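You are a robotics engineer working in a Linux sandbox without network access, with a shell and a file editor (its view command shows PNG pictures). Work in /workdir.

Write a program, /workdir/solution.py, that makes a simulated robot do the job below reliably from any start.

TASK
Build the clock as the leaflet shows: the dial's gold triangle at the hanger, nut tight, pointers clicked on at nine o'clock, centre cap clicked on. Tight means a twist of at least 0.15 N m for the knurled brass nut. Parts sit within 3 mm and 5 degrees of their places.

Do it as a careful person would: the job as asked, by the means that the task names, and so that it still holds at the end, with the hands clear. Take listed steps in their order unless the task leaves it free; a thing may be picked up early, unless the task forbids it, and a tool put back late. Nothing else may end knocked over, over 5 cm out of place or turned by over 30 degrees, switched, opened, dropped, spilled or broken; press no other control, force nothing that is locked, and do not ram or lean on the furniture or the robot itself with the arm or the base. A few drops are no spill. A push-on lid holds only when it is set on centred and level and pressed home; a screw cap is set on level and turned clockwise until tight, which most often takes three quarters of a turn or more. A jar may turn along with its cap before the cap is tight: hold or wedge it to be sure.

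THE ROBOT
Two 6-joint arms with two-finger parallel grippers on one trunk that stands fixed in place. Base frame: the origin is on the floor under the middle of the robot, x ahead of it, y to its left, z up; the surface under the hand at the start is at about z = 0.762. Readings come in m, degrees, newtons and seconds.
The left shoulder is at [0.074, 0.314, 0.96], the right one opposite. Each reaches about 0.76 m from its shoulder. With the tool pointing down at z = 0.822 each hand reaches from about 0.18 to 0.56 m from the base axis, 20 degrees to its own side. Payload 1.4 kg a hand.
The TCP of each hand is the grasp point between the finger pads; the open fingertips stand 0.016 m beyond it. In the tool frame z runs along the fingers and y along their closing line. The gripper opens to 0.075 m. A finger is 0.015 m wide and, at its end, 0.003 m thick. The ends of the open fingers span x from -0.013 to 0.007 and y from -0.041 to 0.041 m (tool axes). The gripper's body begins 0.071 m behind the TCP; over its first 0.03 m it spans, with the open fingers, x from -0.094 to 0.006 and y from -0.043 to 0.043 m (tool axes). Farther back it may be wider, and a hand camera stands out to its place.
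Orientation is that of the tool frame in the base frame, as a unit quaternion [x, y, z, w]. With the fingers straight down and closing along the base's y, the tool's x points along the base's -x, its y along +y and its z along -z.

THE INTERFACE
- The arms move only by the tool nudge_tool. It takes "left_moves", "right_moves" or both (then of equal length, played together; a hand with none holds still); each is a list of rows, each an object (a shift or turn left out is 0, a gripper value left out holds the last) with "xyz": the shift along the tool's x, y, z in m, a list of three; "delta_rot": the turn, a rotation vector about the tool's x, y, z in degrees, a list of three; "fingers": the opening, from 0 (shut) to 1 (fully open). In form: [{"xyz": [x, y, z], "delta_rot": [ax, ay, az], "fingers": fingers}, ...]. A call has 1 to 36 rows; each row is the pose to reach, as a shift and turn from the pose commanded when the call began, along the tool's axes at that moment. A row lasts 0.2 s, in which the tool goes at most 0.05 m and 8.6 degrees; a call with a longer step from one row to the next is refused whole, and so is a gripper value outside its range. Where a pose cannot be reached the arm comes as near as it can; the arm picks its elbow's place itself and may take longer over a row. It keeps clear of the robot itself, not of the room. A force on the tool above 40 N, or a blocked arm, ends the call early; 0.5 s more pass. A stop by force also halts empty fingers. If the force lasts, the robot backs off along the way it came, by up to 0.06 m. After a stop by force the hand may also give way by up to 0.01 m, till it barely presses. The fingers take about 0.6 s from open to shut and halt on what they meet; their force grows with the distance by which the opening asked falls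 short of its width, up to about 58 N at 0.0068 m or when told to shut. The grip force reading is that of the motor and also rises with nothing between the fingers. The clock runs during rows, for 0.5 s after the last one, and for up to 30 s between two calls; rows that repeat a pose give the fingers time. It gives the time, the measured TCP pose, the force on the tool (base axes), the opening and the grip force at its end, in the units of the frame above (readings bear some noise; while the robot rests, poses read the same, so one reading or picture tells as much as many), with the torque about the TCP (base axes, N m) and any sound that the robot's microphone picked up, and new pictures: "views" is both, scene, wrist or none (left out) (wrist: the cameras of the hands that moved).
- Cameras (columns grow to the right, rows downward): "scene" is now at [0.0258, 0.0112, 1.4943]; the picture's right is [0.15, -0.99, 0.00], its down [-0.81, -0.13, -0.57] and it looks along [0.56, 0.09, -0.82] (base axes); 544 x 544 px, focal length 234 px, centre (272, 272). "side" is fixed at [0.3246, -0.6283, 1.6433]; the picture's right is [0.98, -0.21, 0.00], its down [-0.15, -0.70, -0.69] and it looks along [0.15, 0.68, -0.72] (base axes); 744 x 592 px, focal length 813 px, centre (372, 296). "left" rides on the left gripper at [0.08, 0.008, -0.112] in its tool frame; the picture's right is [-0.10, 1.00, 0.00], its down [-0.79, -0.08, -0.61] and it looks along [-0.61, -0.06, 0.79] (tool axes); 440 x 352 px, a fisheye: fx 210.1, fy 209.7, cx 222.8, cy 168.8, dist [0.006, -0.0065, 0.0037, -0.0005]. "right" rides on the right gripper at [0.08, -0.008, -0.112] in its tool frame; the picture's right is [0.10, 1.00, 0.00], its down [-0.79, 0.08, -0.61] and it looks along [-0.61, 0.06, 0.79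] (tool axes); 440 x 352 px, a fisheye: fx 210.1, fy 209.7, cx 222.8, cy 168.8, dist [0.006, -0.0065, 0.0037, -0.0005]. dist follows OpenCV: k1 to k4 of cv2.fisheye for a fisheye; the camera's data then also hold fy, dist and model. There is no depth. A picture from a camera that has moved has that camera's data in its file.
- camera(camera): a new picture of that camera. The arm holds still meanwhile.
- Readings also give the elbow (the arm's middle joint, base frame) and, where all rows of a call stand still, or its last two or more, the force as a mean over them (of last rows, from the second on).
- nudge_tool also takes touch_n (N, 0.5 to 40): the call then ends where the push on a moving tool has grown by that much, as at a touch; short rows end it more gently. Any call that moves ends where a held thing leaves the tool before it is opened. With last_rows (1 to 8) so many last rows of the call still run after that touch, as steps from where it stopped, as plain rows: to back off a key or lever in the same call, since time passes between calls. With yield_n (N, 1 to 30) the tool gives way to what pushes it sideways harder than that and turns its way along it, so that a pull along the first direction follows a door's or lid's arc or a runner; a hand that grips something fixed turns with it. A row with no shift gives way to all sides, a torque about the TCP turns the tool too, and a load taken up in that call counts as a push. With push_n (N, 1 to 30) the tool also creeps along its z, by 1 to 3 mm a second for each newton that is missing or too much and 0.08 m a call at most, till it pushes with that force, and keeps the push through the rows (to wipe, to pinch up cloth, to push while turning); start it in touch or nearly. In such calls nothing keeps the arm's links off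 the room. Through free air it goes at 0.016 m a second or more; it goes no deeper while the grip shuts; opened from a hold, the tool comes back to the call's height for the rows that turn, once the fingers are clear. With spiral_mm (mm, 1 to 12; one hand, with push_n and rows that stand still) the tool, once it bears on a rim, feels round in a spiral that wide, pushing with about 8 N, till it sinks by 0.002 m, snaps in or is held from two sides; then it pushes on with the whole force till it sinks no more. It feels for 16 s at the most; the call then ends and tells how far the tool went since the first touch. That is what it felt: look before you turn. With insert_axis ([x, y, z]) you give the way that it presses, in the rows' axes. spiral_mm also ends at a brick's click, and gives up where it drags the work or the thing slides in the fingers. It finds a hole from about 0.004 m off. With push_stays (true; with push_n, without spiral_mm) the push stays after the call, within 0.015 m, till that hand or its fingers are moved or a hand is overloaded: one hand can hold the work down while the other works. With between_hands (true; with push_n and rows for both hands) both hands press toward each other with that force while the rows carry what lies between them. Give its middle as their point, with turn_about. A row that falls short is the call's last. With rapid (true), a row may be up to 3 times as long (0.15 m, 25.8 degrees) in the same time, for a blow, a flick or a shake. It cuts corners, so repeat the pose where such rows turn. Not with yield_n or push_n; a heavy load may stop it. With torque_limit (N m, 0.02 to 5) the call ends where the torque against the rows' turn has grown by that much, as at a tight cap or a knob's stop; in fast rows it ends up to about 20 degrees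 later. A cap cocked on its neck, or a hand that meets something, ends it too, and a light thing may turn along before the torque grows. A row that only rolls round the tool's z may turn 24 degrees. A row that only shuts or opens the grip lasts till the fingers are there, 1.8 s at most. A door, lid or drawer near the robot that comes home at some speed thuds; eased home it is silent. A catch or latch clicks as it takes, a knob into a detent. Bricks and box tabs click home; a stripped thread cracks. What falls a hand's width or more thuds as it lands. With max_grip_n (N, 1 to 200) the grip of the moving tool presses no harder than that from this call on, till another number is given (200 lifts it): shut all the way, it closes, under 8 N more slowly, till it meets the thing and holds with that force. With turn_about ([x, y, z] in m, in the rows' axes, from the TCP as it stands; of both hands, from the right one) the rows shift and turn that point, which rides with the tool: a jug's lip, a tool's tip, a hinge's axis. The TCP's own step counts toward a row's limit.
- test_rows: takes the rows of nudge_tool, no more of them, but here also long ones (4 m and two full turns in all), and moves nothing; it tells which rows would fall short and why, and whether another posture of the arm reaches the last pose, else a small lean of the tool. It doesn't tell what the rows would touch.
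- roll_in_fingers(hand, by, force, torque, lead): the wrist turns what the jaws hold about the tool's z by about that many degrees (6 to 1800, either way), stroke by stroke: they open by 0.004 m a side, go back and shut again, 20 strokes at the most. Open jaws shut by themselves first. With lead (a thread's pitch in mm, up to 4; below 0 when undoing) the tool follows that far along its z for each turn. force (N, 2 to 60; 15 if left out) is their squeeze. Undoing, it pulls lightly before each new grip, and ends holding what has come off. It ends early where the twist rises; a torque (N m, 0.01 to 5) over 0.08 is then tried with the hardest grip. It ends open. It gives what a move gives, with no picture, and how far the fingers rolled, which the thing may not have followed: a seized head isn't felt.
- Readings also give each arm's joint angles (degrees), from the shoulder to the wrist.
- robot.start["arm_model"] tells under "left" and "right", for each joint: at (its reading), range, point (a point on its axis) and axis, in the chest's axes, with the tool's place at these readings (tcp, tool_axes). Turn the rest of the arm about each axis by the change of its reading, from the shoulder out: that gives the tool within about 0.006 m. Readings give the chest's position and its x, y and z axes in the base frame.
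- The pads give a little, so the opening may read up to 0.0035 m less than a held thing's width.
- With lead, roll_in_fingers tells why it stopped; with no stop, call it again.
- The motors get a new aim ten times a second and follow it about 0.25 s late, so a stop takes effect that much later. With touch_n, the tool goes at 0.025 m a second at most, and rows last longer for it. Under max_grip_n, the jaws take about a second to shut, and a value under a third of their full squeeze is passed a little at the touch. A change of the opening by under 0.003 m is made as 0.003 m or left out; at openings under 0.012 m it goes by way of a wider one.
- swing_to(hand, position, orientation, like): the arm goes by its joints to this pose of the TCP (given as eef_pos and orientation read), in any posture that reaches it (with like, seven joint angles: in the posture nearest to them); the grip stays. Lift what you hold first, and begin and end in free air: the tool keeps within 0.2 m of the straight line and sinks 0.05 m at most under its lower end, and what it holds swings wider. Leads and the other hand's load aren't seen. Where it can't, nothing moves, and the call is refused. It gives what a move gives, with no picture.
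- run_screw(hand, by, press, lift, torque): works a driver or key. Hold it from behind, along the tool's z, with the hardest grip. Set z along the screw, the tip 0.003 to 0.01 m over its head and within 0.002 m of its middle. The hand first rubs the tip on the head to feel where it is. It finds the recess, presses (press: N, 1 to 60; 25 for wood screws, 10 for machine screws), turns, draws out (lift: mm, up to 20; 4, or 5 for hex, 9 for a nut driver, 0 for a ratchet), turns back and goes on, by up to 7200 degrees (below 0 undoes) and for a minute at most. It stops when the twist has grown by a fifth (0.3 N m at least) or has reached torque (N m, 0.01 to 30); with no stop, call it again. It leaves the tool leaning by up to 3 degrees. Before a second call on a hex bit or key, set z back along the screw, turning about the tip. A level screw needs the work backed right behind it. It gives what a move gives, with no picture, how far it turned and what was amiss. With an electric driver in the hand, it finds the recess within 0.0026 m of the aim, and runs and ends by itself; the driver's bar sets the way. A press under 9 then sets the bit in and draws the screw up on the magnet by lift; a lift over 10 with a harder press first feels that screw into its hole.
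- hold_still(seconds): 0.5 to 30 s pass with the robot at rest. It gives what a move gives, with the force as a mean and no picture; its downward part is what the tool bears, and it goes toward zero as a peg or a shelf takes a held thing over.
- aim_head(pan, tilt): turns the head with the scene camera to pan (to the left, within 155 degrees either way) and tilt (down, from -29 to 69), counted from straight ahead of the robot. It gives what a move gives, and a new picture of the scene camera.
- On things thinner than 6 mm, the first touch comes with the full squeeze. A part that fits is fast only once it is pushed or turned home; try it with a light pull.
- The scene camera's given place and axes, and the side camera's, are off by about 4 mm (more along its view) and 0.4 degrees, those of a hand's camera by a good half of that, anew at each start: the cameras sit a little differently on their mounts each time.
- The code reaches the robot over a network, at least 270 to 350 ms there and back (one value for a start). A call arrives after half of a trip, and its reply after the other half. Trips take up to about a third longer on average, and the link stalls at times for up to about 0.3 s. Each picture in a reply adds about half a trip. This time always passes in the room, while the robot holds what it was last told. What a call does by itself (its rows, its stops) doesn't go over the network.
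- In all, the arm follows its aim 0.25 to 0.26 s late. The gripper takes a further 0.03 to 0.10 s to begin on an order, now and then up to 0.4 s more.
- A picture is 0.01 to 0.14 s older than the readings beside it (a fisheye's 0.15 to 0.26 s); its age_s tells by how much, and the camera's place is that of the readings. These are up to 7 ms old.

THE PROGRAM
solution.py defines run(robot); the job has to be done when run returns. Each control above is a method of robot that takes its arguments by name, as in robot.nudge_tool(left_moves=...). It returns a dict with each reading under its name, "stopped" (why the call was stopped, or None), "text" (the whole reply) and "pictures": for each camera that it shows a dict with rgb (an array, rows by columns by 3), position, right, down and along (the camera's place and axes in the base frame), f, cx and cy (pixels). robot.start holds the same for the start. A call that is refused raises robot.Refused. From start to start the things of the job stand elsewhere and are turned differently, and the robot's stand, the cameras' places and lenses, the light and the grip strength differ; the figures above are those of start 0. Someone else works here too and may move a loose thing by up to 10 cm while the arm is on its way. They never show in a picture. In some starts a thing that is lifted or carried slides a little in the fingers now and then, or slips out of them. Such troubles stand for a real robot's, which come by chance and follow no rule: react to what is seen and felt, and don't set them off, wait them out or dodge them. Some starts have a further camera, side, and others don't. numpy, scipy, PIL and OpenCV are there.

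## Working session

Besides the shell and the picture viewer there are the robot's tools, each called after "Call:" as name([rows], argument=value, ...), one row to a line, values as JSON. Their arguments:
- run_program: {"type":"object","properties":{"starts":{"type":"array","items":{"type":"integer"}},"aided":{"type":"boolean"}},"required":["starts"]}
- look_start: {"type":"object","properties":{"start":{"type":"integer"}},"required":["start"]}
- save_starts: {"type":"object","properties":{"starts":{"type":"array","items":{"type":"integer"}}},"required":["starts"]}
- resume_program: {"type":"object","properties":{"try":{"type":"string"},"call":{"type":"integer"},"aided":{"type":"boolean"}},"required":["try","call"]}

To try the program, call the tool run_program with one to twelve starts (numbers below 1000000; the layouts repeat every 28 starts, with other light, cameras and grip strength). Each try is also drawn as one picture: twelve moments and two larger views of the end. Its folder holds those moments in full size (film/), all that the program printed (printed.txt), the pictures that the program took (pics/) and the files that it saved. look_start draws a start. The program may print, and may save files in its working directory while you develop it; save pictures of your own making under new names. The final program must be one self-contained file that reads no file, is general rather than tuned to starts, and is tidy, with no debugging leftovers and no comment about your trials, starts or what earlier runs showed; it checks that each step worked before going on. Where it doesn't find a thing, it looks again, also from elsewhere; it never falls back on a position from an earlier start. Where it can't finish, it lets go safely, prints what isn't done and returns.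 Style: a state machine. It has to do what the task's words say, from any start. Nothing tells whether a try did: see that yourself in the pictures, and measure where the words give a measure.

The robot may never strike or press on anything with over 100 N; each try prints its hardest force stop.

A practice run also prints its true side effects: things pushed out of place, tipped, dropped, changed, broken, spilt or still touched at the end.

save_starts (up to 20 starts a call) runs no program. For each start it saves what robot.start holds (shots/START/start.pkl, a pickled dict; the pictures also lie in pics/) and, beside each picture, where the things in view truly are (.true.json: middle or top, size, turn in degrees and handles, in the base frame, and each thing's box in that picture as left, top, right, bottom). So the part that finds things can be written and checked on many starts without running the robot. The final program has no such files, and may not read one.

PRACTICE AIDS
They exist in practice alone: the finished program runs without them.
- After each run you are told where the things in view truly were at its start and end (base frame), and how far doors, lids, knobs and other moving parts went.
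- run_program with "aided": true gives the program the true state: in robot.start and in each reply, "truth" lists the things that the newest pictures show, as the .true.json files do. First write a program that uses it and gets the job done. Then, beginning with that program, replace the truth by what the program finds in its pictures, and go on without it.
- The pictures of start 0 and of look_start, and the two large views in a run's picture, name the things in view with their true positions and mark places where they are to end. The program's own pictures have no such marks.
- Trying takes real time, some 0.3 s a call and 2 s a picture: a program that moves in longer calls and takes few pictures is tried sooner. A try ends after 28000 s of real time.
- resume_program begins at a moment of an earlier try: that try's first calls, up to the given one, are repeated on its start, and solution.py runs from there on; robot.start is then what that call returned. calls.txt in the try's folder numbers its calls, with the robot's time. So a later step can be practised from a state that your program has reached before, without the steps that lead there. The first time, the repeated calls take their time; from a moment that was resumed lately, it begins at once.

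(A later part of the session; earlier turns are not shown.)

```bash
cd /workdir && cat src/08_job*
```

```text
# ---------------------------------------------------------------- the job

class Moves:
    """What the states share: where the work stands, and the moves and looks they are made of."""

    def __init__(self, robot):
        self.world = World(robot)
        self.clock = self.world.clock
        self.todo = list(PARTS)
        self.tries = Counter()
        self.arm = None                       # the hand at work
        self.grasp = None                     # its tilt, and its azimuth at the shaft
        self.taken_at = None                  # its pose over the board when it took the part
        self.strokes = None                   # tilt, first and last azimuth of a stroke round the nut
        self.play = np.eye(2) * 0.0008 ** 2   # covariance of the dial's place about the shaft
        for name, part in PARTS.items():
            self.world.things[part.board].parts[name] = part.home

    @property
    def name(self):
        return self.todo[0] if self.todo else 'clock'

    @property
    def part(self):
        return PARTS[self.name]

    @property
    def board(self):
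        return self.world.things[self.part.board]

    @property
    def holder(self):
        """The thing on which the part lies."""
        return self.clock if self.name in self.clock.parts else self.board

    @property
    def shaft(self):
        return self.clock.pose[:3, 3]

    @property
    def dial_angle(self):
        return heading(inv(self.world.hanger.pose) @ self.clock.pose)

    @property
    def twelve(self):
        return heading(self.clock.pose) - self.dial_angle / 2

    @property
    def variation(self):
        """0 at first, then 1 and -1 in turn: a step that failed is tried a little differently."""
        return (0, 1, -1)[self.tries[self.name] % 3]

    def on_shaft(self, height):
        return self.shaft + height * UP

    def count(self, what, most):
        self.tries[what] += 1
        if self.tries[what] > most:
            raise Trouble(f'{most} {what} were not enough')

    # ---- getting about

    def rise(self, arm):
        """Takes the hand up to travelling height, and a little nearer if it cannot go straight up."""
        if apply(arm.pose, CORNER)[2] < TRAVEL_HEIGHT - 0.008:
            back = -toward(arm.radial(arm.pose[:3, 3]))
            goals = [shifted(aloft(arm.pose), by * back) for by in (0, 0.01, 0.02, 0.04)]
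            arm.move(max(goals, key=lambda goal: arm.bend([goal], margin=1) > 0))

    def park(self, arm):
        goal = frame([0.25, 0.46 * arm.sign, 1.0], lean(0, 0))
        if np.linalg.norm(arm.pose[:3, 3] - goal[:3, 3]) > 0.07:
            self.rise(arm)
            arm.glide(goal)

    def take_over(self, arm):
        """Makes this the hand at work, with the other one out of its way."""
        self.park(self.world.other(arm))
        self.arm = arm
        self.rise(arm)

    def overlook(self, arm, swing=0, back=0.02, height=0.09):
        """Takes the open hand to where its camera sees the whole clock, swing degrees round from straight on."""
        azimuth = arm.radial(self.shaft) + swing
        for more, tilt in ((0, 40), (0.01, 45), (0.025, 48), (0.04, 50), (0.06, 50)):
            post = frame(self.on_shaft(height) - (back + more) * toward(azimuth), lean(azimuth, tilt))
            if arm.bend([post]) > 38:
                break
        self.rise(arm)
        arm.glide(post, FULL_OPENING)
        arm.relax()

    # ---- looking

    def find(self, wanted, again=False):
        """Finds things, given with their patches, from the head, which is turned if need be."""
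        for arm in self.world.arms:
            self.park(arm)
        wanted = dict(wanted)
        for pan in (0, 20, -20):
            shot = Shot(self.world.call('aim_head', pan=pan, tilt=55)['pictures']['scene'])
            for name in list(wanted):
                thing = self.world.things[name]
                pose = locate(shot, wanted[name], thing.pose if again else None)
                if pose is not None:
                    self.world.settle(thing, pose)
                    del wanted[name]
            if not wanted:
                return
        raise NotSeen(f'the {" and the ".join(wanted)} cannot be seen from the head')

    def holds(self, arm):
        return abs(arm.opening - self.part.width + 0.001) < 0.0035

    def check_load(self, arm, shot):
        """Measures how the part sits in the fingers."""
        if not self.holds(arm):
            raise Trouble('it has left the fingers')
        pose, share = self.world.measure(arm, shot, SHAPES[self.name], arm.pose @ arm.load,
                                         (0.0001, 0.001, 0.001), 3)
        if share > 0.4:
            arm.load = inv(arm.pose) @ pose

    def see_dial(self, arm, guess, span=0):
        """The dial's pose, with x toward the triangle."""
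        for wider in (0, 4, 9):
            shot = arm.shoot()
            pose, _ = self.world.measure(arm, shot, SHAPES['dial'], guess, 0.01, (5, 5, 1), span + wider)
            angle, match = triangle_angle(shot, inv(arm.pose @ arm.camera) @ pose)
            pose, share = self.world.measure(arm, shot, SHAPES['dial'], pose @ frame(R=about_z(angle)),
                                             0.005, 3, dots=DIAL_DOTS)
            if share > 0.5 and match > 0.15:
                return pose
        raise NotSeen(f'the dial does not show in the {arm.side} camera')

    def note_dial(self, pose):
        """Turns the clock's frame to the triangle of a dial at this pose, which has to lie flat on the spacer."""
        pose, seat = inv(self.world.hanger.pose) @ pose, PARTS['dial'].seat * UP
        self.clock.parts['dial'], self.clock.solids = frame(seat), SHAFT
        self.world.tie(self.clock, self.world.hanger, heading(pose))
        self.world.loosen(self.clock, 0.0007, 3)
        if abs(pose[2, 3] - seat[2]) > 0.009 or slant(pose) > 5:
            raise Trouble('the dial does not lie flat on the spacer')

    def read_dial(self, arm):
        """Looks at the dial from above and returns its angle from the hanger."""
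        self.overlook(arm, 20 * self.variation, back=0.04)
        self.note_dial(self.see_dial(arm, self.clock.place('dial'), span=5))
        self.world.sight(arm, self.clock, span=3)
        return self.dial_angle

    def centre_dial(self, arm, shot):
        """The dial's hole is wide, so the shaft is measured against the dial, which serves as the landmark."""
        if 'dial' not in self.clock.parts:
            return
        pose, share = self.world.measure(arm, shot, SHAFT, self.clock.pose, (0.0001, 0.002, 0.0002), 0.1)
        self.play += np.eye(2) * 0.0001 ** 2
        if share > 0.5:
            line = apply(inv(self.clock.pose) @ arm.pose, arm.camera[:3, 3])
            across = unit(np.array([-line[1], line[0]]))
            gain = self.play @ across / (across @ self.play @ across + 0.0002 ** 2)
            self.play -= np.outer(gain, across @ self.play)
            shift = np.r_[gain * (across @ (inv(self.clock.pose) @ pose)[:2, 3]), 0]
            self.clock.parts['dial'] = shifted(self.clock.parts['dial'], -shift)
            arm.bias[:3] -= self.clock.pose[:3, :3] @ shift

    def find_shaft(self, arm):
        """Measures afresh, from two sides, where the shaft stands in the dial's hole."""
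        self.play = np.eye(2) * 0.0008 ** 2
        for swing in (-30, 30):
            self.overlook(arm, swing, back=0.01, height=0.08)
            self.centre_dial(arm, self.world.sight(arm, self.clock, span=5)[0])

    def survey_part(self, arm):
        """Looks over the clock and returns the part's pose in the clock's frame, with the picture."""
        self.overlook(arm, 20 * self.variation, back=0.01, height=0.08)
        shot, _ = self.world.sight(arm, self.clock, span=5)
        pose, share = self.world.measure(arm, shot, SHAPES[self.name], self.clock.place(self.name),
                                         (0.0003, 0.001, 0.002), (0.5, 0.5, 5))
        if self.name == 'spacer':
            # Black on black shows no edge, but the spacer hides the foot of the brass bush.
            to_camera = inv(arm.pose @ arm.camera)
            front = 0.0039 * unit(inv(to_camera)[:3, 3] - self.shaft) * [1, 1, 0]
            probes = apply(to_camera, [self.on_shaft(height) + front for height in (0.001, 0.012)])
            foot, brass = sample(shot.light, shot.project(probes)[None])[0] @ [1, 0, -1]
            share = 1 - foot / max(brass, 1e-3)
        if share < 0.3:
            raise NotSeen('it does not show on the shaft')
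        return inv(self.clock.pose) @ pose

    # ---- handling

    def plan(self, arm):
        """A score, the tilt, and the azimuths on the board and at the shaft, at which an arm moves the part best."""
        part, source = self.part, self.holder.place(self.name)
        place, ahead = source[:3, 3], arm.radial(self.shaft)
        if part.angle is None:
            pairs = [(arm.radial(place), ahead)]
        else:
            tip = self.twelve + part.angle
            clear = [azimuth for azimuth in ahead + np.array([0, 5, -5, 10, -10, 15, -15, 20, -20])
                     if abs(wrap(tip - azimuth)) < 46]    # no finger over the blade
            pairs = [(azimuth + wrap(heading(source) - tip), azimuth) for azimuth in clear[:3]]
        options = [(-np.inf, 0, 0, 0)]
        for tilt in range(26, 53, 2):
            for there, here in pairs:
                ends = pinch(place, there, tilt), pinch(self.on_shaft(part.seat), here, tilt)
                bend = all(arm.bend([aloft(T)]) for T in ends) and min(arm.bend([T]) for T in ends)
                if bend:
                    room = np.hypot(*(place - 0.1 * toward(there) - self.shaft)[:2])   # for the gripper's body
                    score = min(bend, 54 + 7 * self.variation) - 0.5 * tilt - 2 * max(tilt - 44, 0)
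                    score -= 0.1 * abs(here - ahead) + 0.1 * abs(there - arm.radial(place)) + 1000 * max(0.16 - room, 0)
                    options.append((score, tilt, there, here))
        return max(options)

    def pick_up(self, arm, load):
        """Notes that the fingers hold the part, at this pose in the tool frame."""
        if not self.holds(arm):
            raise Trouble(f'the fingers closed to {arm.opening * 1000:.0f} mm')
        if self.holder is self.board:
            self.taken_at = inv(self.board.pose) @ arm.pose
            self.world.loosen(self.board, 0.001, 0.5)
        arm.part, arm.load = self.name, load
        del self.holder.parts[self.name]

    def put_down(self, arm, height):
        """Notes that the part now belongs to the clock, at this height."""
        angle = heading(inv(self.clock.pose) @ arm.pose @ arm.load)
        arm.part, self.clock.parts[self.name] = None, frame(height * UP, about_z(angle))

    def let_go(self, arm, lift=0.02):
        arm.relax()
        arm.relax(self.part.width + 0.015, rows=3)
        arm.move(shifted(arm.pose, lift * UP), step=0.005)

    def withdraw(self, arm):
        """Opens the fingers, draws the hand back along them and takes it up."""
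        arm.part = None
        for opening in (self.part.width + 0.005, self.part.width + 0.017):
            arm.relax(max(arm.opening, opening), rows=3)
        if apply(arm.pose, CORNER)[2] < TRAVEL_HEIGHT - 0.008:
            arm.move(shifted(arm.pose, -0.045 * arm.pose[:3, 2]), step=0.006)
        self.rise(arm)

    def lower(self, arm, look, joints, doubt):
        """Lowers the held part round the shaft.

        Where it lands on a ledge, it is lifted and tried at the likeliest place that is left.
        doubt is how far off its measured place may be, along the arm and across it.
        """
        azimuth = arm.radial(self.shaft)
        places = np.mgrid[-20:21, -20:21].reshape(2, -1).T * 0.0002
        chance = np.exp(-0.5 * np.sum((places / doubt) ** 2, 1))

        def where():
            return (apply(arm.pose, arm.load[:3, 3]) - self.shaft) @ about_z(azimuth)

        def pulse(shift):
            arm.pulse(shift, azimuth, arm.load[:3, 3], look, joints)

        for _ in range(12):
            touches = self.sink(places[chance.argmax()], where, pulse, arm.kicks[joints])
            ledge = where()[2]
            if ledge < self.part.rest + 0.002:
                return
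            for touch in touches:
                chance *= 1 - 0.6 * np.exp(-0.5 * np.sum((places - touch) ** 2, 1) / slack(self.part, ledge) ** 2)
            for _ in range(5):
                if where()[2] < ledge + 0.0008:
                    pulse(np.array([0, 0, 0.0015]))
            look(closely=True)
        raise Trouble('it does not go down the shaft')

    def sink(self, aim, where, pulse, kicks):
        """Pulses the held part down at a place about the shaft's axis; returns where it would go no lower."""
        part, learned = self.part, kicks.copy()
        lowest, touches, steers = where()[2], [], 0
        while where()[2] > part.rest + 0.001:
            at = where()
            room, steer = slack(part, at[2]), np.clip(0.85 * (aim - at[:2]), -0.003, 0.003)
            if len(touches) >= (3 if min(abs(at[2] - top) for top in [part.rest, *LEDGES]) < 0.002 else 8):
                kicks[:] = learned    # it was not friction that held the joints back
                break
            if np.abs(aim - at[:2]).max() > room and steers < (10 if at[2] > SHAFT_TOP + 0.001 else 3):
                steers += 1
                pulse(steer)
                continue
            pulse(np.r_[steer, -min(at[2] - part.rest, 3.3 * room)])
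            touches, steers = touches + [where()[:2]], 0
            if where()[2] < lowest - 0.0004:
                lowest, touches, learned = where()[2], [], kicks.copy()
        return touches

    def turn(self, arm, by, **options):
        """Turns the hand about the shaft, bearing down lightly."""
        start, axis = arm.pose, self.on_shaft(self.part.rest)
        arc = [turned(start, axis, about_z(a)) for a in np.linspace(0, by, int(abs(by) / 4.5) + 2)[1:]]
        arm.follow(arc, strain=arm.strain_for(-2.5 * UP, apply(inv(start), axis)), **options)

    def sweep(self, arm):
        """A score, the tilt, and the first and last azimuth of an arm's best stroke round the nut."""
        options, ahead = [], arm.radial(self.shaft)
        for tilt in (28, 32, 36, 40, 44):
            first, last = (max([a for a in range(0, most + 1, 5) if least < arm.bend(
                [pinch(self.on_shaft(height), ahead + way * a, tilt) for height in (0.014, 0.03)])], default=-50)
                for way, most, least in ((1, 50, 54), (-1, 55, 42)))
            options.append((first + last - 1.5 * tilt, tilt, ahead + first, ahead - last))
        return max(options)

    def at_nut(self, azimuth, above):
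        foot = self.clock.parts['nut'][2, 3]
        return pinch(self.on_shaft(max(foot + 0.0005, 0.014) + above), azimuth, self.strokes[0])

    def go_to_nut(self):
        """Brings the hand that can turn the nut farthest over it."""
        arm = max(self.world.arms, key=self.sweep)
        self.take_over(arm)
        self.overlook(arm)
        self.world.sight(arm, self.clock, span=9)
        self.strokes = _, first, last = self.sweep(arm)[1:]
        if first - last < 30:
            raise OutOfReach('neither hand can turn it')
        arm.move(self.at_nut(arm.radial(self.shaft), 0.02), self.part.width + 0.015)
        self.centre_dial(arm, self.world.sight(arm, self.clock)[0])
        return first, last

    def stroke(self, first, last, grip, **options):
        """Takes the nut at one azimuth, turns it to the other and lets go; tells whether its twist ended the turn."""
        world, arm, part = self.world, self.arm, self.part

        def look():
            world.sight(arm, self.clock, learn=False)

        now = np.degrees(np.arctan2(arm.pose[1, 2], arm.pose[0, 2]))
        way = np.linspace(now, first, int(abs(first - now) / 7) + 2)
        arm.follow([self.at_nut(azimuth, 0.011) for azimuth in way], part.width + 0.015)
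        world.loosen(self.clock, 0.0002, 1)
        self.centre_dial(arm, world.sight(arm, self.clock)[0])
        arm.move(self.at_nut(first, 0.001), step=0.004)
        look()
        arm.servo(CORNER, apply(self.at_nut(first, 0), CORNER), look, first, (0.002, 0.0016, 0.0013))
        arm.relax(0, rows=5, max_grip_n=grip)
        if not self.holds(arm):
            raise Trouble(f'the fingers closed to {arm.opening * 1000:.0f} mm')
        start, tight = heading(arm.pose), False
        try:
            self.turn(arm, last - first, **options)
        except Stopped as stop:
            tight = 'torque' in str(stop) or 'twist' in str(stop)
        foot = self.clock.parts['nut'][2, 3] + PITCH * wrap(heading(arm.pose) - start) / 360
        self.clock.parts['nut'] = frame(max(part.seat, foot) * UP)
        self.let_go(arm, lift=0.011)
        return tight

    def rub(self, arm, by):
        """Turns the dial with the backs of the shut fingers on its rim."""
        centre = self.on_shaft(PARTS['dial'].seat + DIAL_THICKNESS / 2)
        azimuth = arm.radial(centre) - by / 2
        run_up = azimuth - 3 * np.sign(by)    # takes up the joints' slack before the touch
        arm.glide(aloft(at_rim(centre, run_up, 0.015)), 0)
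        self.world.sight(arm, self.clock, span=5)
        arm.move(at_rim(centre, run_up, 0.012))
        self.world.sight(arm, self.clock, learn=False)
        arm.move(at_rim(centre, azimuth, 0.003), step=0.003, strain=0)
        arm.move(at_rim(centre, azimuth, 0), step=0.002, strain=arm.strain_for(1.5 * toward(azimuth), CORNER))
        arc = [at_rim(centre, azimuth + a, -0.001) for a in np.linspace(0, by, int(abs(by) / 3) + 3)[1:]]
        arm.follow(arc, strain=arm.strain_for(1.5 * toward(azimuth + by / 2), CORNER))
        arm.move(at_rim(centre, azimuth + by, 0.012), step=0.004, strain=0)
```

```bash
cd /workdir && cat src/09_job2*
```

```text
class Job(Moves):
    """The state machine. Each state is a method that returns the name of the next one."""

    def run(self):
        state = 'survey'
        while state:
            try:
                state = self.step(state)
            except (Trouble, self.world.robot.Refused) as trouble:
                print(f'{self.name}: {trouble}')
                self.tries[self.name] += 1
                if state in ('give_up', 'finish'):
                    state = 'report'
                else:
                    state = 'recover' if self.tries[self.name] <= 5 else 'give_up'

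    def step(self, state):
        return getattr(self, state)()

    # ---- beginning

    def survey(self):
        self.find(PATCHES)
        self.world.tie(self.world.hanger, self.clock, 0)
        return 'calibrate'

    def calibrate(self):
        """Finds each camera's place on its hand from the open fingers over the bare bench."""
        for arm in self.world.arms:
            for y, azimuth in ((0.17, -25), (0.12, -45), (0.22, -10)):
                arm.glide(frame([0.27, y * arm.sign, 0.84], lean(azimuth * arm.sign, -25)), FULL_OPENING)
                bodies, guess = arm.bodies(), inv(arm.camera)
                fit = Fit(arm.shoot(), bodies[:4], guess, placed(bodies[4:], guess), belief(0.003, 0.23),
                          pivot=ORIGIN, reaches=(10, 7, 4, 3, 2, 2))
                if fit.share > 0.6:
                    arm.camera = inv(fit.pose)
                    break
            else:
                raise NotSeen(f'the {arm.side} fingers do not show clearly')
            self.park(arm)
        return 'choose'

    def choose(self):
        """Takes the work up where the next part stands."""
        if not self.todo:
            return 'finish'
        if self.arm and self.arm.part:
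            return 'watch' if self.name == 'dial' else 'thread'
        if self.holder is self.clock:
            return {'dial': 'turn_dial', 'nut': 'run_down_nut'}.get(self.name, 'inspect')
        return 'fetch_dial' if self.name == 'dial' else 'fetch'

    def done(self):
        print(f'{self.todo.pop(0)}: done')
        self.world.clicked = False
        return 'choose'

    # ---- the small parts

    def fetch(self):
        world, name, part, holder = self.world, self.name, self.part, self.holder
        arm = max(world.arms, key=self.plan)
        score, tilt, azimuth, _ = self.plan(arm)
        if score == -np.inf:
            raise OutOfReach('neither hand can carry it level')

        def goal(height):
            return pinch(holder.place(name)[:3, 3] + (part.hold + height) * UP, azimuth, tilt)

        def look():
            world.sight(arm, holder, learn=False)

        self.take_over(arm)
        arm.glide(aloft(goal(0)), part.width + 0.02)
        world.sight(arm, holder, span=9)
        _, tilt, azimuth, at_shaft = self.plan(arm)
        shown = []
        for height, step, span in ((0.045, 0.02, 3), (0.016, 0.012, 0), (0.003, 0.004, 0)):
            arm.move(goal(height), step=step)
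            shown.append(holder.share_of(name, world.sight(arm, holder, span)[1]))
        if max(shown) < 0.4:
            raise NotSeen(f'it does not show on the {holder.name}')
        arm.servo(CORNER, apply(goal(0), CORNER), look, azimuth, (0.0008, 0.0007, 0.0007))
        arm.play([arm.command] * 6, 0, max_grip_n=part.grip)
        look()
        self.pick_up(arm, inv(arm.pose) @ holder.place(name))
        self.grasp = tilt, at_shaft
        arm.move(shifted(arm.pose, 0.03 * UP), step=0.004)
        self.check_load(arm, arm.shoot())
        return 'thread'

    def thread(self):
        world, arm, part = self.world, self.arm, self.part
        tilt, azimuth = self.grasp

        def goal(height):
            R = lean(azimuth, tilt)
            if part.angle is not None:
                R = about_z(self.twelve + part.angle - heading(frame(R=R) @ arm.load)) @ R
            return frame(self.on_shaft(height) - R @ arm.load[:3, 3], R)

        def look(closely=False):
            shot, _ = world.sight(arm, self.clock, learn=False)
            if closely or not self.holds(arm):
                self.check_load(arm, shot)

        self.rise(arm)
        arm.glide(aloft(goal(0)))
        self.check_load(arm, world.sight(arm, self.clock, span=9)[0])
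        for height, step in ((0.018, 0.012), (0.007, 0.004)):
            arm.move(goal(SHAFT_TOP + height), step=step)
            shot, _ = world.sight(arm, self.clock)
        self.check_load(arm, shot)
        self.centre_dial(arm, shot)
        self.lower(arm, look, UPRIGHT, doubt=(0.0012, 0.0005))
        if self.name in CLICKING:
            return 'press' if part.angle is None else 'align'
        return 'start_nut' if self.name == 'nut' else 'release'

    def align(self):
        """Turns a pointer that has shifted in the fingers back to its hour."""
        arm = self.arm
        for _ in range(5):
            self.check_load(arm, self.world.sight(arm, self.clock, learn=False)[0])
            miss = wrap(self.twelve + self.part.angle - heading(arm.pose @ arm.load))
            if abs(miss) < 2:
                return 'press'
            self.turn(arm, miss)
        raise Trouble('it does not turn to its hour')

    def press(self):
        """Presses the held part down till it clicks; a hard push leans outward to spare the weak wrist."""
        arm, outward = self.arm, toward(self.arm.radial(self.shaft))
        at = arm.link
        for force in (6, 11, 15, 18, 21, 24, 27, 30):
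            if self.world.clicked:
                break
            for spread in np.linspace(0, 0.4, 9):
                strain = arm.strain_for(force * (spread * outward - UP), arm.load[:3, 3])
                if np.linalg.norm(arm.jacobian()[3:] @ strain) < 19:
                    break
            with suppress(Stopped, OutOfReach):
                arm.play([at + strain] * 3)
        with suppress(Stopped):
            arm.play([at] * 3)
        if not self.world.clicked:
            raise Trouble('it does not click')
        return 'release'

    def release(self):
        self.put_down(self.arm, self.part.seat)
        self.let_go(self.arm, lift=0.03)
        return 'inspect'

    def inspect(self):
        """Checks the part where it was left; one that is not home yet is taken up again."""
        part, pose = self.part, self.survey_part(self.arm)
        high = pose[2, 3] > part.seat + 0.0025
        if not self.world.clicked and (high or self.name in CLICKING):
            self.count('fresh starts', 4)
            self.clock.parts[self.name] = frame(max(pose[2, 3], part.seat) * UP, about_z(heading(pose)))
            return 'fetch'
        if high:
            raise Trouble('it sits too high')
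        self.clock.parts[self.name] = frame(part.seat * UP, about_z(heading(pose)))
        if part.angle is not None and abs(wrap(heading(self.clock.pose @ pose) - self.twelve - part.angle)) > 6:
            raise Trouble('it does not point to its hour')
        return 'done'

    # ---- the dial

    def fetch_dial(self):
        world, arm, board = self.world, self.world.left, self.board

        def goal(back, up):
            centre = apply(board.place('dial'), DIAL_THICKNESS / 2 * UP)
            return shifted(edgewise(centre, azimuth, 10), up * UP - back * toward(azimuth))

        for azimuth in range(-6 * abs(self.variation), -80, -3):
            if arm.bend([goal(0.04, 0.09), goal(0.04, 0.01), goal(0, 0), goal(0, 0.1)], margin=8 + 3 * self.variation):
                break
        self.take_over(arm)
        arm.glide(goal(0.04, 0.09), 0.032)
        world.sight(arm, board, span=9)
        for back, up, step in ((0.04, 0.012, 0.02), (0.02, 0.003, 0.012), (0, 0.002, 0.006)):
            arm.move(goal(back, up), step=step)
            world.sight(arm, board)
        start = arm.pose
        for opening, up in ((0.022, 0.003), (0.014, 0.006), (0, 0.008)):
            arm.move(shifted(start, up * UP), opening, strain=0, max_grip_n=self.part.grip)
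            arm.play([arm.command] * 3, opening)
        self.pick_up(arm, inv(edgewise(DIAL_THICKNESS / 2 * UP, 0, 0)))
        arm.move(shifted(arm.pose, 0.03 * UP), step=0.006)
        arm.move(shifted(start, 0.1 * UP))
        return 'watch'

    def watch(self):
        """Stations the right camera over the clock: the hand that holds the dial sees only its edge."""
        world = self.world
        self.overlook(world.right, back=0.06, height=0.125)
        world.sight(world.right, self.clock, span=9)
        world.sight(world.right, self.clock)
        world.tie(world.hanger, self.clock, 0)
        return 'thread_dial'

    def thread_dial(self):
        arm, observer, part = self.world.left, self.world.right, self.part

        def goal(height):
            R = edgewise(ORIGIN, azimuth, dip)[:3, :3]
            return frame(self.on_shaft(height) - R @ arm.load[:3, 3], R)

        def look(closely=False):
            if not self.holds(arm):
                raise Trouble('it has left the fingers')
            expected = arm.pose @ arm.load
            arm.bias[:3] += (self.see_dial(observer, expected, 2 * closely) - expected)[:3, 3]

        for dip, azimuth in ((dip, azimuth) for dip in range(3, 13) for azimuth in range(-90, -40, 3)):
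            low = goal(part.seat)
            if arm.bend([goal(SHAFT_TOP + 0.025), low, shifted(low, -0.045 * low[:3, 2])]):
                break
        arm.glide(goal(SHAFT_TOP + 0.025))
        arm.load = inv(arm.pose) @ self.see_dial(observer, arm.pose @ arm.load, span=5)
        for height, step in ((0.014, 0.008), (0.006, 0.004)):
            arm.move(goal(SHAFT_TOP + height), step=step)
            look()
        self.lower(arm, look, SIDEWAYS, doubt=(0.0012, 0.0012))
        self.note_dial(frame(self.on_shaft(part.seat), about_z(heading(arm.pose @ arm.load))))
        self.withdraw(arm)
        self.note_dial(self.see_dial(observer, self.clock.place('dial')))
        return 'turn_dial'

    def turn_dial(self):
        """Rubs the dial round till its triangle is at the hanger."""
        arm = self.arm
        self.take_over(arm)
        angle, lost = self.read_dial(arm), 0
        for _ in range(8):
            miss = DIAL_LEAD - angle
            if abs(miss) < 1.6:
                break
            by = np.clip(miss + lost * np.sign(miss), -50, 50)
            self.rub(arm, by)
            before, angle = angle, self.read_dial(arm)
            lost = np.clip((lost + np.sign(by) * (by + before - angle)) / 2, 0, 4) if abs(by) < 15 else 0
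        if self.name == 'dial' and abs(angle) > 4:
            raise Trouble('it does not turn to the hanger')
        self.find_shaft(arm)
        return 'done' if self.name == 'dial' else 'run_down_nut'

    # ---- the nut

    def start_nut(self):
        self.put_down(self.arm, self.part.rest)
        self.turn(self.arm, -12)
        self.let_go(self.arm, lift=0.03)
        return 'run_down_nut'

    def run_down_nut(self):
        """Spins the nut down with a light grip; a dial that has crept is set right while it is still free."""
        first, last = self.go_to_nut()
        while (gap := self.clock.parts['nut'][2, 3] - self.part.seat) > 0.0003:
            self.count('strokes', 90)
            self.stroke(first, last, grip=18)
            if gap < 0.0009 and self.dial_angle < -1.2:
                return 'turn_dial'
        return 'tighten'

    def tighten(self):
        """The nut is tight when its twist has ended two strokes running."""
        stops = 0
        while stops < 2:
            self.count('hard strokes', 16)
            stops = stops + 1 if self.stroke(*self.strokes[1:], grip=45, torque_limit=TWIST) else 0
        return 'check_nut'

    def check_nut(self):
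        self.world.loosen(self.clock, 0.0002, 1)
        self.find_shaft(self.arm)
        if self.survey_part(self.arm)[2, 3] > self.part.seat + 0.002 or abs(self.dial_angle) > 4.3:
            return 'undo_nut'
        return 'done'

    def undo_nut(self):
        """Frees the dial, or a nut that has jammed, by most of a turn."""
        self.count('loosenings', 2)
        first, last = self.go_to_nut()
        for _ in range(int(300 / (first - last - 15)) + 1):
            self.stroke(last + 15, first, grip=50)
        del self.tries['hard strokes']
        return 'turn_dial'

    # ---- trouble, and the end

    def recover(self):
        """Gets the hand clear and looks round afresh, so that the work can be taken up where it stands."""
        arm, name = self.arm, self.name
        if arm is None:
            return 'survey'
        arm.relax()
        if arm.part and self.holds(arm):
            self.rise(arm)
            return 'choose'
        if arm.part:
            place = apply(inv(self.clock.pose) @ arm.pose, arm.load[:3, 3])
            if np.hypot(*place[:2]) < 0.005 and place[2] < SHAFT_TOP:
                self.put_down(arm, self.part.rest)
            else:
                self.board.parts[name] = self.part.home
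        self.withdraw(arm)
        if self.holder is self.board:
            self.find({self.board.name: BOARD_PATCHES + [DIAL_PATCH] * ('dial' in self.board.parts)}, again=True)
        return 'choose'

    def give_up(self):
        """Sets a held part back where it was taken from."""
        arm = self.arm
        if arm is None:
            return 'finish'
        if arm.part and self.holds(arm):
            self.rise(arm)
            arm.glide(aloft(self.board.pose @ self.taken_at))
            with suppress(NotSeen):
                self.world.sight(arm, self.board, span=9)
            arm.move(shifted(self.board.pose @ self.taken_at, 0.003 * UP), step=0.006)
        self.withdraw(arm)
        return 'finish'

    def finish(self):
        for arm in self.world.arms:
            self.park(arm)
        return 'report'

    def report(self):
        print(f'Not done: {", ".join(self.todo)}.' if self.todo else 'The clock is built.')


def run(robot):
    Job(robot).run()
```

```bash
cd /workdir && cat src/05_arm.py src/06_world.py src/07_parts.py
```

```text
# ---------------------------------------------------------------- the arms

JOINTS = [0, 1, 3, 4, 5, 6]                                # the third reading belongs to no joint
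STIFFNESS = np.array([80, 80, 80, 10, 10, 10.0])           # N m per radian
FRICTION = np.array([0.45, 1.5, 0.9, 1.4, 0.95, 0.85])     # lag of a moving joint behind its command
BACKLASH = np.array([0.17, 0, 0, 0, 0.12, 0.12])
FLEX = np.array([0, 0.035, 0.035, 0.035, 0, 0])
KICK = np.array([[0.95, 3.1, 1.9, 1.6, 1.3, 1.1],          # pulse that just frees a joint, downward
                 [1.0, 2.4, 1.5, 1.8, 1.3, 1.1]])          # and upward in its reading
KICK_RANGE = np.array([1.6, 1.6, 1.6, 2.2, 2.2, 2.2])      # how many times stronger it may have to be
YIELD = np.array([0.5, 1.2, 1.0, 0.5, 0.45, 0.45])         # travel per degree of pulse beyond that
UPRIGHT, SIDEWAYS = (0, 1, 3), (0, 1, 4)                   # joints to pulse, by how the hand is held
FULL_OPENING = 0.075


class Chain:
    """Kinematics of one arm."""

    def __init__(self, start, side):
        model = start['arm_model'][side]
        chest = frame(start['chest position'], np.array(start['chest axes']).T)
        self.zero = np.array(model['at'])[JOINTS]
        self.low, self.high = np.array(model['range'])[JOINTS].T
        self.points = apply(chest, np.array(model['point'])[JOINTS])
        self.axes = unit(np.array(model['axis'])[JOINTS]) @ chest[:3, :3].T
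        self.tool = chest @ frame(model['tcp'], Rotation.from_matrix(np.array(model['tool_axes']).T).as_matrix())

    def forward(self, q):
        """Tool pose and Jacobian (per radian) at these joint angles."""
        T, points, axes = np.eye(4), [], []
        for point, axis, angle in zip(self.points, self.axes, np.radians(q - self.zero)):
            points.append(apply(T, point))
            axes.append(T[:3, :3] @ axis)
            R = rotation(axis * angle)
            T = T @ frame(point - R @ point, R)
        T = T @ self.tool
        return T, np.vstack([np.cross(axes, T[:3, 3] - np.array(points)).T, np.array(axes).T])

    def pose(self, q):
        return self.forward(q)[0]

    def inverse(self, goal, q):
        """Joint angles for a pose, sought from q on; None if there are none."""
        weights = np.array([1, 1, 1, 0.2, 0.2, 0.2])
        for _ in range(40):
            T, J = self.forward(q)
            error, J = twist(goal, T) * weights, J * weights[:, None]
            if np.linalg.norm(error) < 1e-5:
                return q
            step = np.degrees(np.linalg.solve(J.T @ J + 1e-5 * np.eye(6), J.T @ error))
            q = q + step * min(1, 15 / np.abs(step).max())
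        return None

    def margin(self, q):
        """Degrees left to the nearest joint limit or to a stretched elbow."""
        return min((q - self.low).min(), (self.high - q).min(), q[2] - 22)


class Arm:
    """One arm: where it is thought to be, and moves that allow for its friction."""

    def __init__(self, world, side):
        start = world.robot.start
        self.world, self.side, self.sign = world, side, 1 if side == 'left' else -1
        self.chain = Chain(start, side)
        self.read(start)
        self.resync()
        self.offset = np.zeros(6)        # true joint angles less their readings
        self.bias = np.zeros(6)          # what the offsets left unexplained at the last sight
        self.band, self.centre = FRICTION.copy(), np.zeros(6)   # friction as learned: half width and middle
        self.kicks = {joints: KICK.copy() for joints in (UPRIGHT, SIDEWAYS)}
        self.camera = inv(self.reading) @ Shot(start['pictures'][side]).pose
        self.part, self.load = None, None   # the part in the fingers, and its pose in the tool frame

    def read(self, reply):
        place = np.array(reply[self.side + '_eef_pos'])
        self.reading = frame(place, Rotation.from_quat(reply[self.side + '_orientation']).as_matrix())
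        q = np.array(reply[self.side + '_joint angles'])[JOINTS]
        T, J = self.chain.forward(q)
        J = np.radians(J[:3])    # the place is given more finely than the angles
        self.q = q + J.T @ np.linalg.solve(J @ J.T + np.eye(3) * 1e-5, place - T[:3, 3])
        self.opening = reply[self.side + '_gripper_width']
        self.torque = np.array(reply[self.side + '_ft_torque'])

    def resync(self):
        """At the start and after a stop, the commanded pose is the measured one."""
        self.command, self.aim, self.anchor = self.q.copy(), self.reading.copy(), None

    @property
    def link(self):
        """Joint readings without the backlash and flex that the command causes."""
        strain = self.command - self.q
        return self.q - BACKLASH * np.clip(strain / 0.08, -1, 1) - FLEX * strain

    @property
    def modelled(self):
        return self.chain.pose(self.link + self.offset)

    @property
    def pose(self):
        return shifted(self.modelled, self.bias)

    def jacobian(self, point=ORIGIN):
        """Jacobian of a point given in the tool frame."""
        T, J = self.chain.forward(self.q + self.offset)
        J[:3] += np.cross(J[3:].T, T[:3, :3] @ point).T
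        return J

    def radial(self, place):
        """Azimuth of a place as seen from the shoulder."""
        x, y, _ = place - self.chain.points[0]
        return np.degrees(np.arctan2(y, x))

    def solve(self, T, near=None):
        if near is None:
            near = np.array([-self.radial(T[:3, 3]), 40, 90, 0, 90, 0])
        q = self.chain.inverse(shifted(T, -self.bias), near + self.offset)
        if q is None or self.chain.margin(q - self.offset) < 0:
            raise OutOfReach(f'the {self.side} arm cannot reach {np.round(T[:3, 3], 3)}')
        return q - self.offset

    def bend(self, poses, margin=5):
        """The elbow's least bend over these poses; zero if one is out of reach or near a joint's limit.

        A nearly straight arm cannot be moved finely.
        """
        q, least = None, np.inf
        for T in poses:
            try:
                q = self.solve(T, q)
            except OutOfReach:
                return 0
            least = min(least, q[2] if self.chain.margin(q) >= margin else 0)
        return least

    def strain_for(self, force, point):
        """Joint commands beyond the links that make a point of the tool push with this force."""
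        return np.degrees(self.jacobian(point)[:3].T @ force / STIFFNESS)

    def play(self, commands, opening=None, **options):
        """Sends joint commands as rows, a row for each unless the step is too long."""
        poses, last = [], self.aim
        for q in commands:
            T = self.chain.pose(q)
            step = twist(T, last)
            count = int(max(np.linalg.norm(step[:3]) / 0.045, np.degrees(np.linalg.norm(step[3:])) / 8)) + 1
            poses += [shifted(last, step * (i + 1) / count) for i in range(count)]
            last = T
        fingers = {} if opening is None else {'fingers': float(np.clip(opening / FULL_OPENING, 0, 1))}
        self.anchor = None
        for first in range(0, len(poses), 36):
            batch = poses[first:first + 36]
            rows = [dict(xyz=T[:3, 3].tolist(), delta_rot=np.degrees(rotation_vector(T[:3, :3])).tolist(), **fingers)
                    for T in inv(self.aim) @ batch]
            reply = self.world.call('nudge_tool', **{self.side + '_moves': rows}, **options)
            if any('out of reach' in key for key in reply):
                self.world.call('swing_to', hand=self.side, position=reply[self.side + '_eef_pos'],
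                                orientation=reply[self.side + '_orientation'], like=reply[self.side + '_joint angles'])
                self.resync()
                raise OutOfReach(f'the {self.side} arm fell short of its way')
            if reply['stopped']:
                self.resync()
                raise Stopped(reply['stopped'])
            self.aim = batch[-1]
        self.command = np.array(commands[-1])

    def track(self, path, opening=None, strain=None, **options):
        """Takes the joints along a path, leading each by its friction; in free air that friction is learned."""
        start = last = self.q
        lag = np.clip(self.command - self.q - self.centre, -self.band, self.band)
        push = self.centre + (0 if strain is None else strain)
        commands = []
        for q in path:
            lag = np.clip(lag + (q - last) * self.band / 0.06, -self.band, self.band)
            commands += [q + push + lag] if commands else [start + push + lag, q + push + lag]
            last = q
        self.play(commands + commands[-1:], opening, **options)
        if strain is None:
            way, miss = np.sign(lag), np.clip(path[-1] - self.q, -1, 1)
            telling = (np.abs(lag) >= self.band) & (((self.q - start) * way > 0.25) | (miss * way > 0.15))
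            self.centre = np.clip(self.centre + 0.3 * miss * telling, -FRICTION, FRICTION)
            self.band = np.clip(self.band + 0.3 * miss * way * telling, 0.4 * FRICTION, 2 * FRICTION)

    def follow(self, poses, opening=None, **options):
        path = [self.q]
        for T in poses:
            path.append(self.solve(T, path[-1]))
        self.track(path[1:], opening, **options)

    def move(self, goal, opening=None, step=0.015, **options):
        """Straight line to a pose, step metres a row."""
        start = self.pose
        way = twist(goal, start)
        count = int(max(np.linalg.norm(way[:3]) / step, np.degrees(np.linalg.norm(way[3:])) / 5)) + 1
        self.follow([shifted(start, way * (i + 1) / count) for i in range(count)], opening, **options)

    def glide(self, goal, opening=None):
        """Straight line in the joints to a pose, for long ways through free air."""
        end = self.solve(goal)
        way = twist(goal, self.pose)
        count = int(max(np.linalg.norm(way[:3]) / 0.025, np.abs(end - self.q).max() / 5)) + 2
        ease = (1 - np.cos(np.linspace(0, np.pi, count + 1)[1:, None])) / 2
        self.track(self.q + (end - self.q) * ease, opening)

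    def relax(self, opening=None, rows=2, **options):
        """Takes the strain off the joints where they stand."""
        self.play([self.link + self.centre] * rows, opening, **options)

    def pulse(self, shift, azimuth, point, look, joints):
        """Moves a point of the tool a little by one short pulse on three joints; look() then tells how far.

        A steady command would first wind a joint up against its friction and then let it jump.
        The shift is along the azimuth, across it and upward; with no height, the coarse shoulder joint is spared.
        """
        kicks, joints, axes = self.kicks[joints], list(joints), about_z(azimuth)
        at = self.link if self.anchor is None else self.anchor
        before, J = apply(self.pose, point), axes.T @ np.radians(self.jacobian(point)[:3])
        wanted, got = np.zeros((2, 6))
        movers = joints if len(shift) == 3 else joints[::2]
        wanted[movers] = np.linalg.solve(J[:len(shift), movers], shift)
        size = np.abs(wanted) * np.linalg.norm(J, axis=0)
        used = (size > [0.0002, 0.0004, 0.0002, 0.0002, 0.0002, 0.0002]) | (size == size.max())
        way, entry = np.sign(wanted), ((wanted > 0).astype(int), np.arange(6))
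        kick = kicks[entry]
        height = kick + 0.8 * np.abs(wanted) / YIELD
        rest = at + self.centre
        rest[joints] = (at + (kicks[1] - kicks[0]) / 4)[joints]
        self.play([rest, np.where(used, at + way * height, rest), rest + wanted * used])
        look()
        got[joints] = np.linalg.solve(J[:, joints], (apply(self.pose, point) - before) @ axes)
        self.anchor = 0.8 * (at + got) + 0.2 * self.link
        freed = got * way > [0.02, 0.04, 0.04, 0.05, 0.05, 0.05]
        change = 0.4 * (height - kick) + np.where(freed, -0.4 * got * way / YIELD, 0.03 * KICK[entry])
        kicks[entry] = np.clip(kick + change * used, 0.5 * KICK[entry], KICK_RANGE * KICK[entry])

    def servo(self, point, goal, look, azimuth, tolerance, tries=25):
        """Pulses a point of the tool to its goal; tolerances are along the azimuth, across it and upward."""
        for _ in range(tries):
            error = (goal - apply(self.pose, point)) @ about_z(azimuth)
            off = np.abs(error) > tolerance
            if not off.any():
                return
            shift = np.sign(error) * np.clip(np.abs(error) - 0.3 * np.array(tolerance), 0, 0.003)
            self.pulse(shift if off[2] else shift[:2], azimuth, point, look, UPRIGHT)
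        raise Trouble(f'the {self.side} hand does not settle in its place')

    def shoot(self):
        return Shot(self.world.call('camera', camera=self.side)['pictures'][self.side])

    def bodies(self):
        """The gripper and its load in the tool frame."""
        load = [(solid, self.load) for solid in SHAPES[self.part]] if self.part else []
        return at_origin(gripper(round(self.opening, 4))) + load


# ---------------------------------------------------------------- where everything is

class Thing:
    """Something that stands on the bench, with the parts that lie on it."""

    def __init__(self, name, height, solids, index):
        self.name, self.height, self.solids = name, height, solids
        self.states = slice(index, index + 4)   # x, y, z and heading in the world's estimate
        self.pose = np.eye(4)
        self.parts = {}                         # poses in the thing's frame

    def names(self):
        """For each body, the part that it belongs to; the dial, which bears the dots, comes first."""
        names = sorted(self.parts, key=lambda name: name != 'dial')
        return [name for name in names for _ in SHAPES[name]] + [None] * len(self.solids)

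    def bodies(self):
        names = sorted(self.parts, key=lambda name: name != 'dial')
        return [(solid, self.parts[name]) for name in names for solid in SHAPES[name]] + at_origin(self.solids)

    def dots(self):
        return apply(self.parts['dial'], DIAL_DOTS) if self.name == 'clock' and 'dial' in self.parts else None

    def place(self, name):
        return self.pose @ self.parts[name]

    def share_of(self, name, fit):
        """How much of one part's outline a fit of this thing has found."""
        own = np.array(self.names())[fit.owners] == name
        return fit.found[own].sum() / max(own.sum(), 8)


class World:
    """The robot, the things, and a Kalman filter over their poses and the arms' joint offsets."""

    def __init__(self, robot):
        self.robot, self.clicked = robot, False
        self.arms = self.left, self.right = Arm(self, 'left'), Arm(self, 'right')
        self.clock = Thing('clock', MOVEMENT_TOP, [BLOCK, MOVEMENT, HANGER] + SHAFT, 12)
        self.hanger = Thing('hanger', MOVEMENT_TOP, [], 24)   # keeps its heading once the clock's is the dial's
        self.things = {thing.name: thing for thing in (
            self.clock, Thing('dial board', BOARD_TOP, board() + [DIAL_STAND], 16),
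            Thing('pointer board', BOARD_TOP, board(), 20), self.hanger)}
        self.covariance = np.diag([np.radians(2.5) ** 2] * 12 + [0.0] * 16)

    def call(self, control, **arguments):
        reply = getattr(self.robot, control)(**arguments)
        if 'left_eef_pos' in reply:
            for arm in self.arms:
                arm.read(reply)
        self.clicked |= 'snap' in str(reply.get('heard'))
        return reply

    def other(self, arm):
        return self.right if arm is self.left else self.left

    def settle(self, thing, pose):
        """Starts a thing's estimate afresh from a rough pose."""
        thing.pose = shifted(pose, (thing.height - pose[2, 3]) * UP)
        self.covariance[thing.states, :] = self.covariance[:, thing.states] = 0
        self.loosen(thing, 0.007, 2.3, 0.001)

    def tie(self, thing, other, degrees):
        """Sets a thing's estimate to that of another, turned by an angle."""
        thing.pose = other.pose @ frame(R=about_z(degrees))
        self.covariance[thing.states, :] = self.covariance[other.states, :]
        self.covariance[:, thing.states] = self.covariance[:, other.states]

    def loosen(self, thing, shift, degrees, height=0):
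        """Allows for a thing having been pushed a little."""
        self.covariance[thing.states, thing.states] += np.diag([shift, shift, height, np.radians(degrees)]) ** 2

    def surroundings(self, arm, skip=()):
        """All bodies but those of some solids, in the frame of the arm's camera."""
        bodies = [body for each in self.arms for body in placed(each.bodies(), each.pose)]
        bodies += [body for each in self.things.values() for body in placed(each.bodies(), each.pose)]
        return placed([body for body in bodies if body[0] not in skip], inv(arm.pose @ arm.camera))

    def sight(self, arm, thing, span=0, learn=True):
        """Finds a thing with a hand camera, within span degrees at first, and corrects the arm's pose by it."""
        guess, pivot = inv(arm.pose @ arm.camera) @ thing.pose, inv(arm.camera)[:3, 3]
        bodies, best = thing.bodies(), None
        others = self.surroundings(arm, [solid for solid, _ in bodies])
        for _ in range(2):
            shot = arm.shoot()
            for degrees in (span, span + 4, span + 9):
                start = search(shot, bodies, guess, others, degrees) if degrees else guess
                prior = belief(0.02, 8) if degrees else belief(0.004, 2)
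                fit = Fit(shot, bodies, start, others, prior, pivot, dots=thing.dots())
                if best is None or fit.share > best.share + 0.03:
                    best = fit
                if best.share > 0.6:
                    break
            if best.share > 0.45:
                seen = arm.camera @ best.pose
                if learn:
                    self.update(arm, thing, seen)
                arm.bias = twist(thing.pose @ inv(seen), arm.modelled)
                return shot, best
        raise NotSeen(f'the {thing.name} does not show in the {arm.side} camera')

    def update(self, arm, thing, seen):
        """Kalman step for a thing seen at this pose in the arm's tool frame."""
        tool = thing.pose @ inv(seen)
        joints = slice(0, 6) if arm is self.left else slice(6, 12)
        H = np.zeros((6, len(self.covariance)))
        H[:, joints] = arm.jacobian()
        H[:, thing.states] = -np.c_[np.eye(6, 3), np.r_[np.cross(UP, tool[:3, 3] - thing.pose[:3, 3]), UP]]
        self.covariance += np.diag([np.radians(0.03)] * 12 + [0.0001, 0.0001, 0, 0.001] * 3 + [0] * 4) ** 2
        noise = np.diag([0.0015] * 3 + [np.radians(0.4)] * 3) ** 2
        miss = twist(tool, arm.modelled)
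        if thing is not self.clock and miss @ np.linalg.solve(H @ self.covariance @ H.T + noise, miss) > 60:
            self.loosen(thing, 0.05, 15)     # someone has moved it
        gain = self.covariance @ H.T @ np.linalg.inv(H @ self.covariance @ H.T + noise)
        change = gain @ miss
        self.covariance -= gain @ H @ self.covariance
        for each, offsets in zip(self.arms, np.degrees(change[:12]).reshape(2, 6)):
            each.offset = each.offset + offsets
        for each in self.things.values():
            x, y, z, turn = change[each.states]
            each.pose = shifted(each.pose, np.array([x, y, z, 0, 0, turn]))

    def measure(self, arm, shot, solids, pose, shift, degrees, span=0, dots=None):
        """Pose of some solids in the base frame, and the share of their outline that was found.

        shift and degrees say how far off the given pose may be along and about the level line
        of sight, the level line across it and the vertical.
        """
        eye = arm.pose @ arm.camera
        line = pose[:3, 3] - eye[:3, 3]
        axes = eye[:3, :3].T @ about_z(np.degrees(np.arctan2(line[1], line[0])))
        guess, bodies, others = inv(eye) @ pose, at_origin(solids), self.surroundings(arm, solids)
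        if span:
            guess = search(shot, bodies, guess, others, span)
        fit = Fit(shot, bodies, guess, others, belief(shift, degrees, axes), reaches=(5, 3, 2, 2), dots=dots)
        return eye @ fit.pose, fit.share


# ---------------------------------------------------------------- the parts

@dataclass
class Part:
    board: str
    home: np.ndarray     # pose on its board
    width: float         # between the fingers
    bore: float          # radius of its hole
    hold: float          # height of the fingertips over its foot
    grip: float          # newtons
    rest: float          # height of its foot on the shaft: where the hand sets it down
    seat: float          # and where it ends
    angle: float = None  # from twelve o'clock, for a part that has to point somewhere


PARTS = {
    'spacer': Part('dial board', frame([0.05, -0.09, 0.0087]), 0.032, 0.005, -0.0025, 20, 0.004, 0),
    'dial': Part('dial board', frame([0.01, 0.04, 0.046]), 0.0065, 0.0048, 0, 40, 0.007, 0.004, 0),
    'washer': Part('dial board', frame([-0.045, -0.09, 0.0087]), 0.022, 0.0046, -0.0025, 15, 0.014, 0.010),
    'nut': Part('pointer board', frame([0.05, 0.075, 0.0087]), 0.025, 0.0044, 0.002, 30, 0.016, 0.012),
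    'hour pointer': Part('pointer board', frame([0.05, -0.0662, 0.0087], about_z(90)),
                         0.016, 0.0031, 0.003, 48, 0.0228, 0.0217, 90),
    'minute pointer': Part('pointer board', frame([-0.0662, -0.03, 0.0087]),
                           0.016, 0.0025, 0.003, 48, 0.0303, 0.0292, 0),
    'cap': Part('pointer board', frame([-0.0453, 0.075, 0.0087]), 0.013, 0.0012, 0.0018, 48, 0.0382, 0.037),
}
CLICKING = ('hour pointer', 'minute pointer', 'cap')
LEDGES = {SHAFT_TOP: 0.0009, 0.0355: 0.0023, 0.0295: 0.0029, 0.0215: 0.0039}   # the shaft's radius under each
TRAVEL_HEIGHT = MOVEMENT_TOP + SHAFT_TOP + 0.035
PITCH = 0.00075          # of the nut's thread
TWIST = 0.25             # N m at which the nut is left
DIAL_LEAD = 1.7          # the dial is set ahead by this much, since the nut drags it clockwise


def pinch(place, azimuth, tilt):
    """Tool pose whose fingertips reach down to a place, with the flat of the pads just over it."""
    R = lean(azimuth, tilt)
    return frame(place - np.interp(tilt, (25, 45), (0.0018, 0)) * toward(azimuth) - R @ CORNER, R)


def edgewise(centre, azimuth, dip):
    """Tool pose that takes a level dial by its faces, from the side."""
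    R = about_z(azimuth) @ about_y(dip) @ lean(0, 90) @ about_z(-90)
    return frame(centre - DIAL_RADIUS * toward(azimuth) + 0.01 * R[:, 2], R)


def at_rim(centre, azimuth, gap):
    """Tool pose with the upright backs of the shut fingers a gap from the dial's rim."""
    R = lean(azimuth, 38)
    return frame(centre - (DIAL_RADIUS + gap + 0.0095) * toward(azimuth) - 0.014 * UP - R @ CORNER, R)


def aloft(T):
    """The pose above T with the fingertips at travelling height."""
    return shifted(T, (TRAVEL_HEIGHT - apply(T, CORNER)[2]) * UP)


def slack(part, height):
    """How far off the shaft's axis a part at this height may be before its next step down."""
    ahead = [radius for top, radius in LEDGES.items() if max(part.rest, height - 0.006) < top < height + 0.0015]
    return np.clip(0.7 * (part.bore - max(ahead)), 0.00045, 0.0012) if ahead else 0.0012
```

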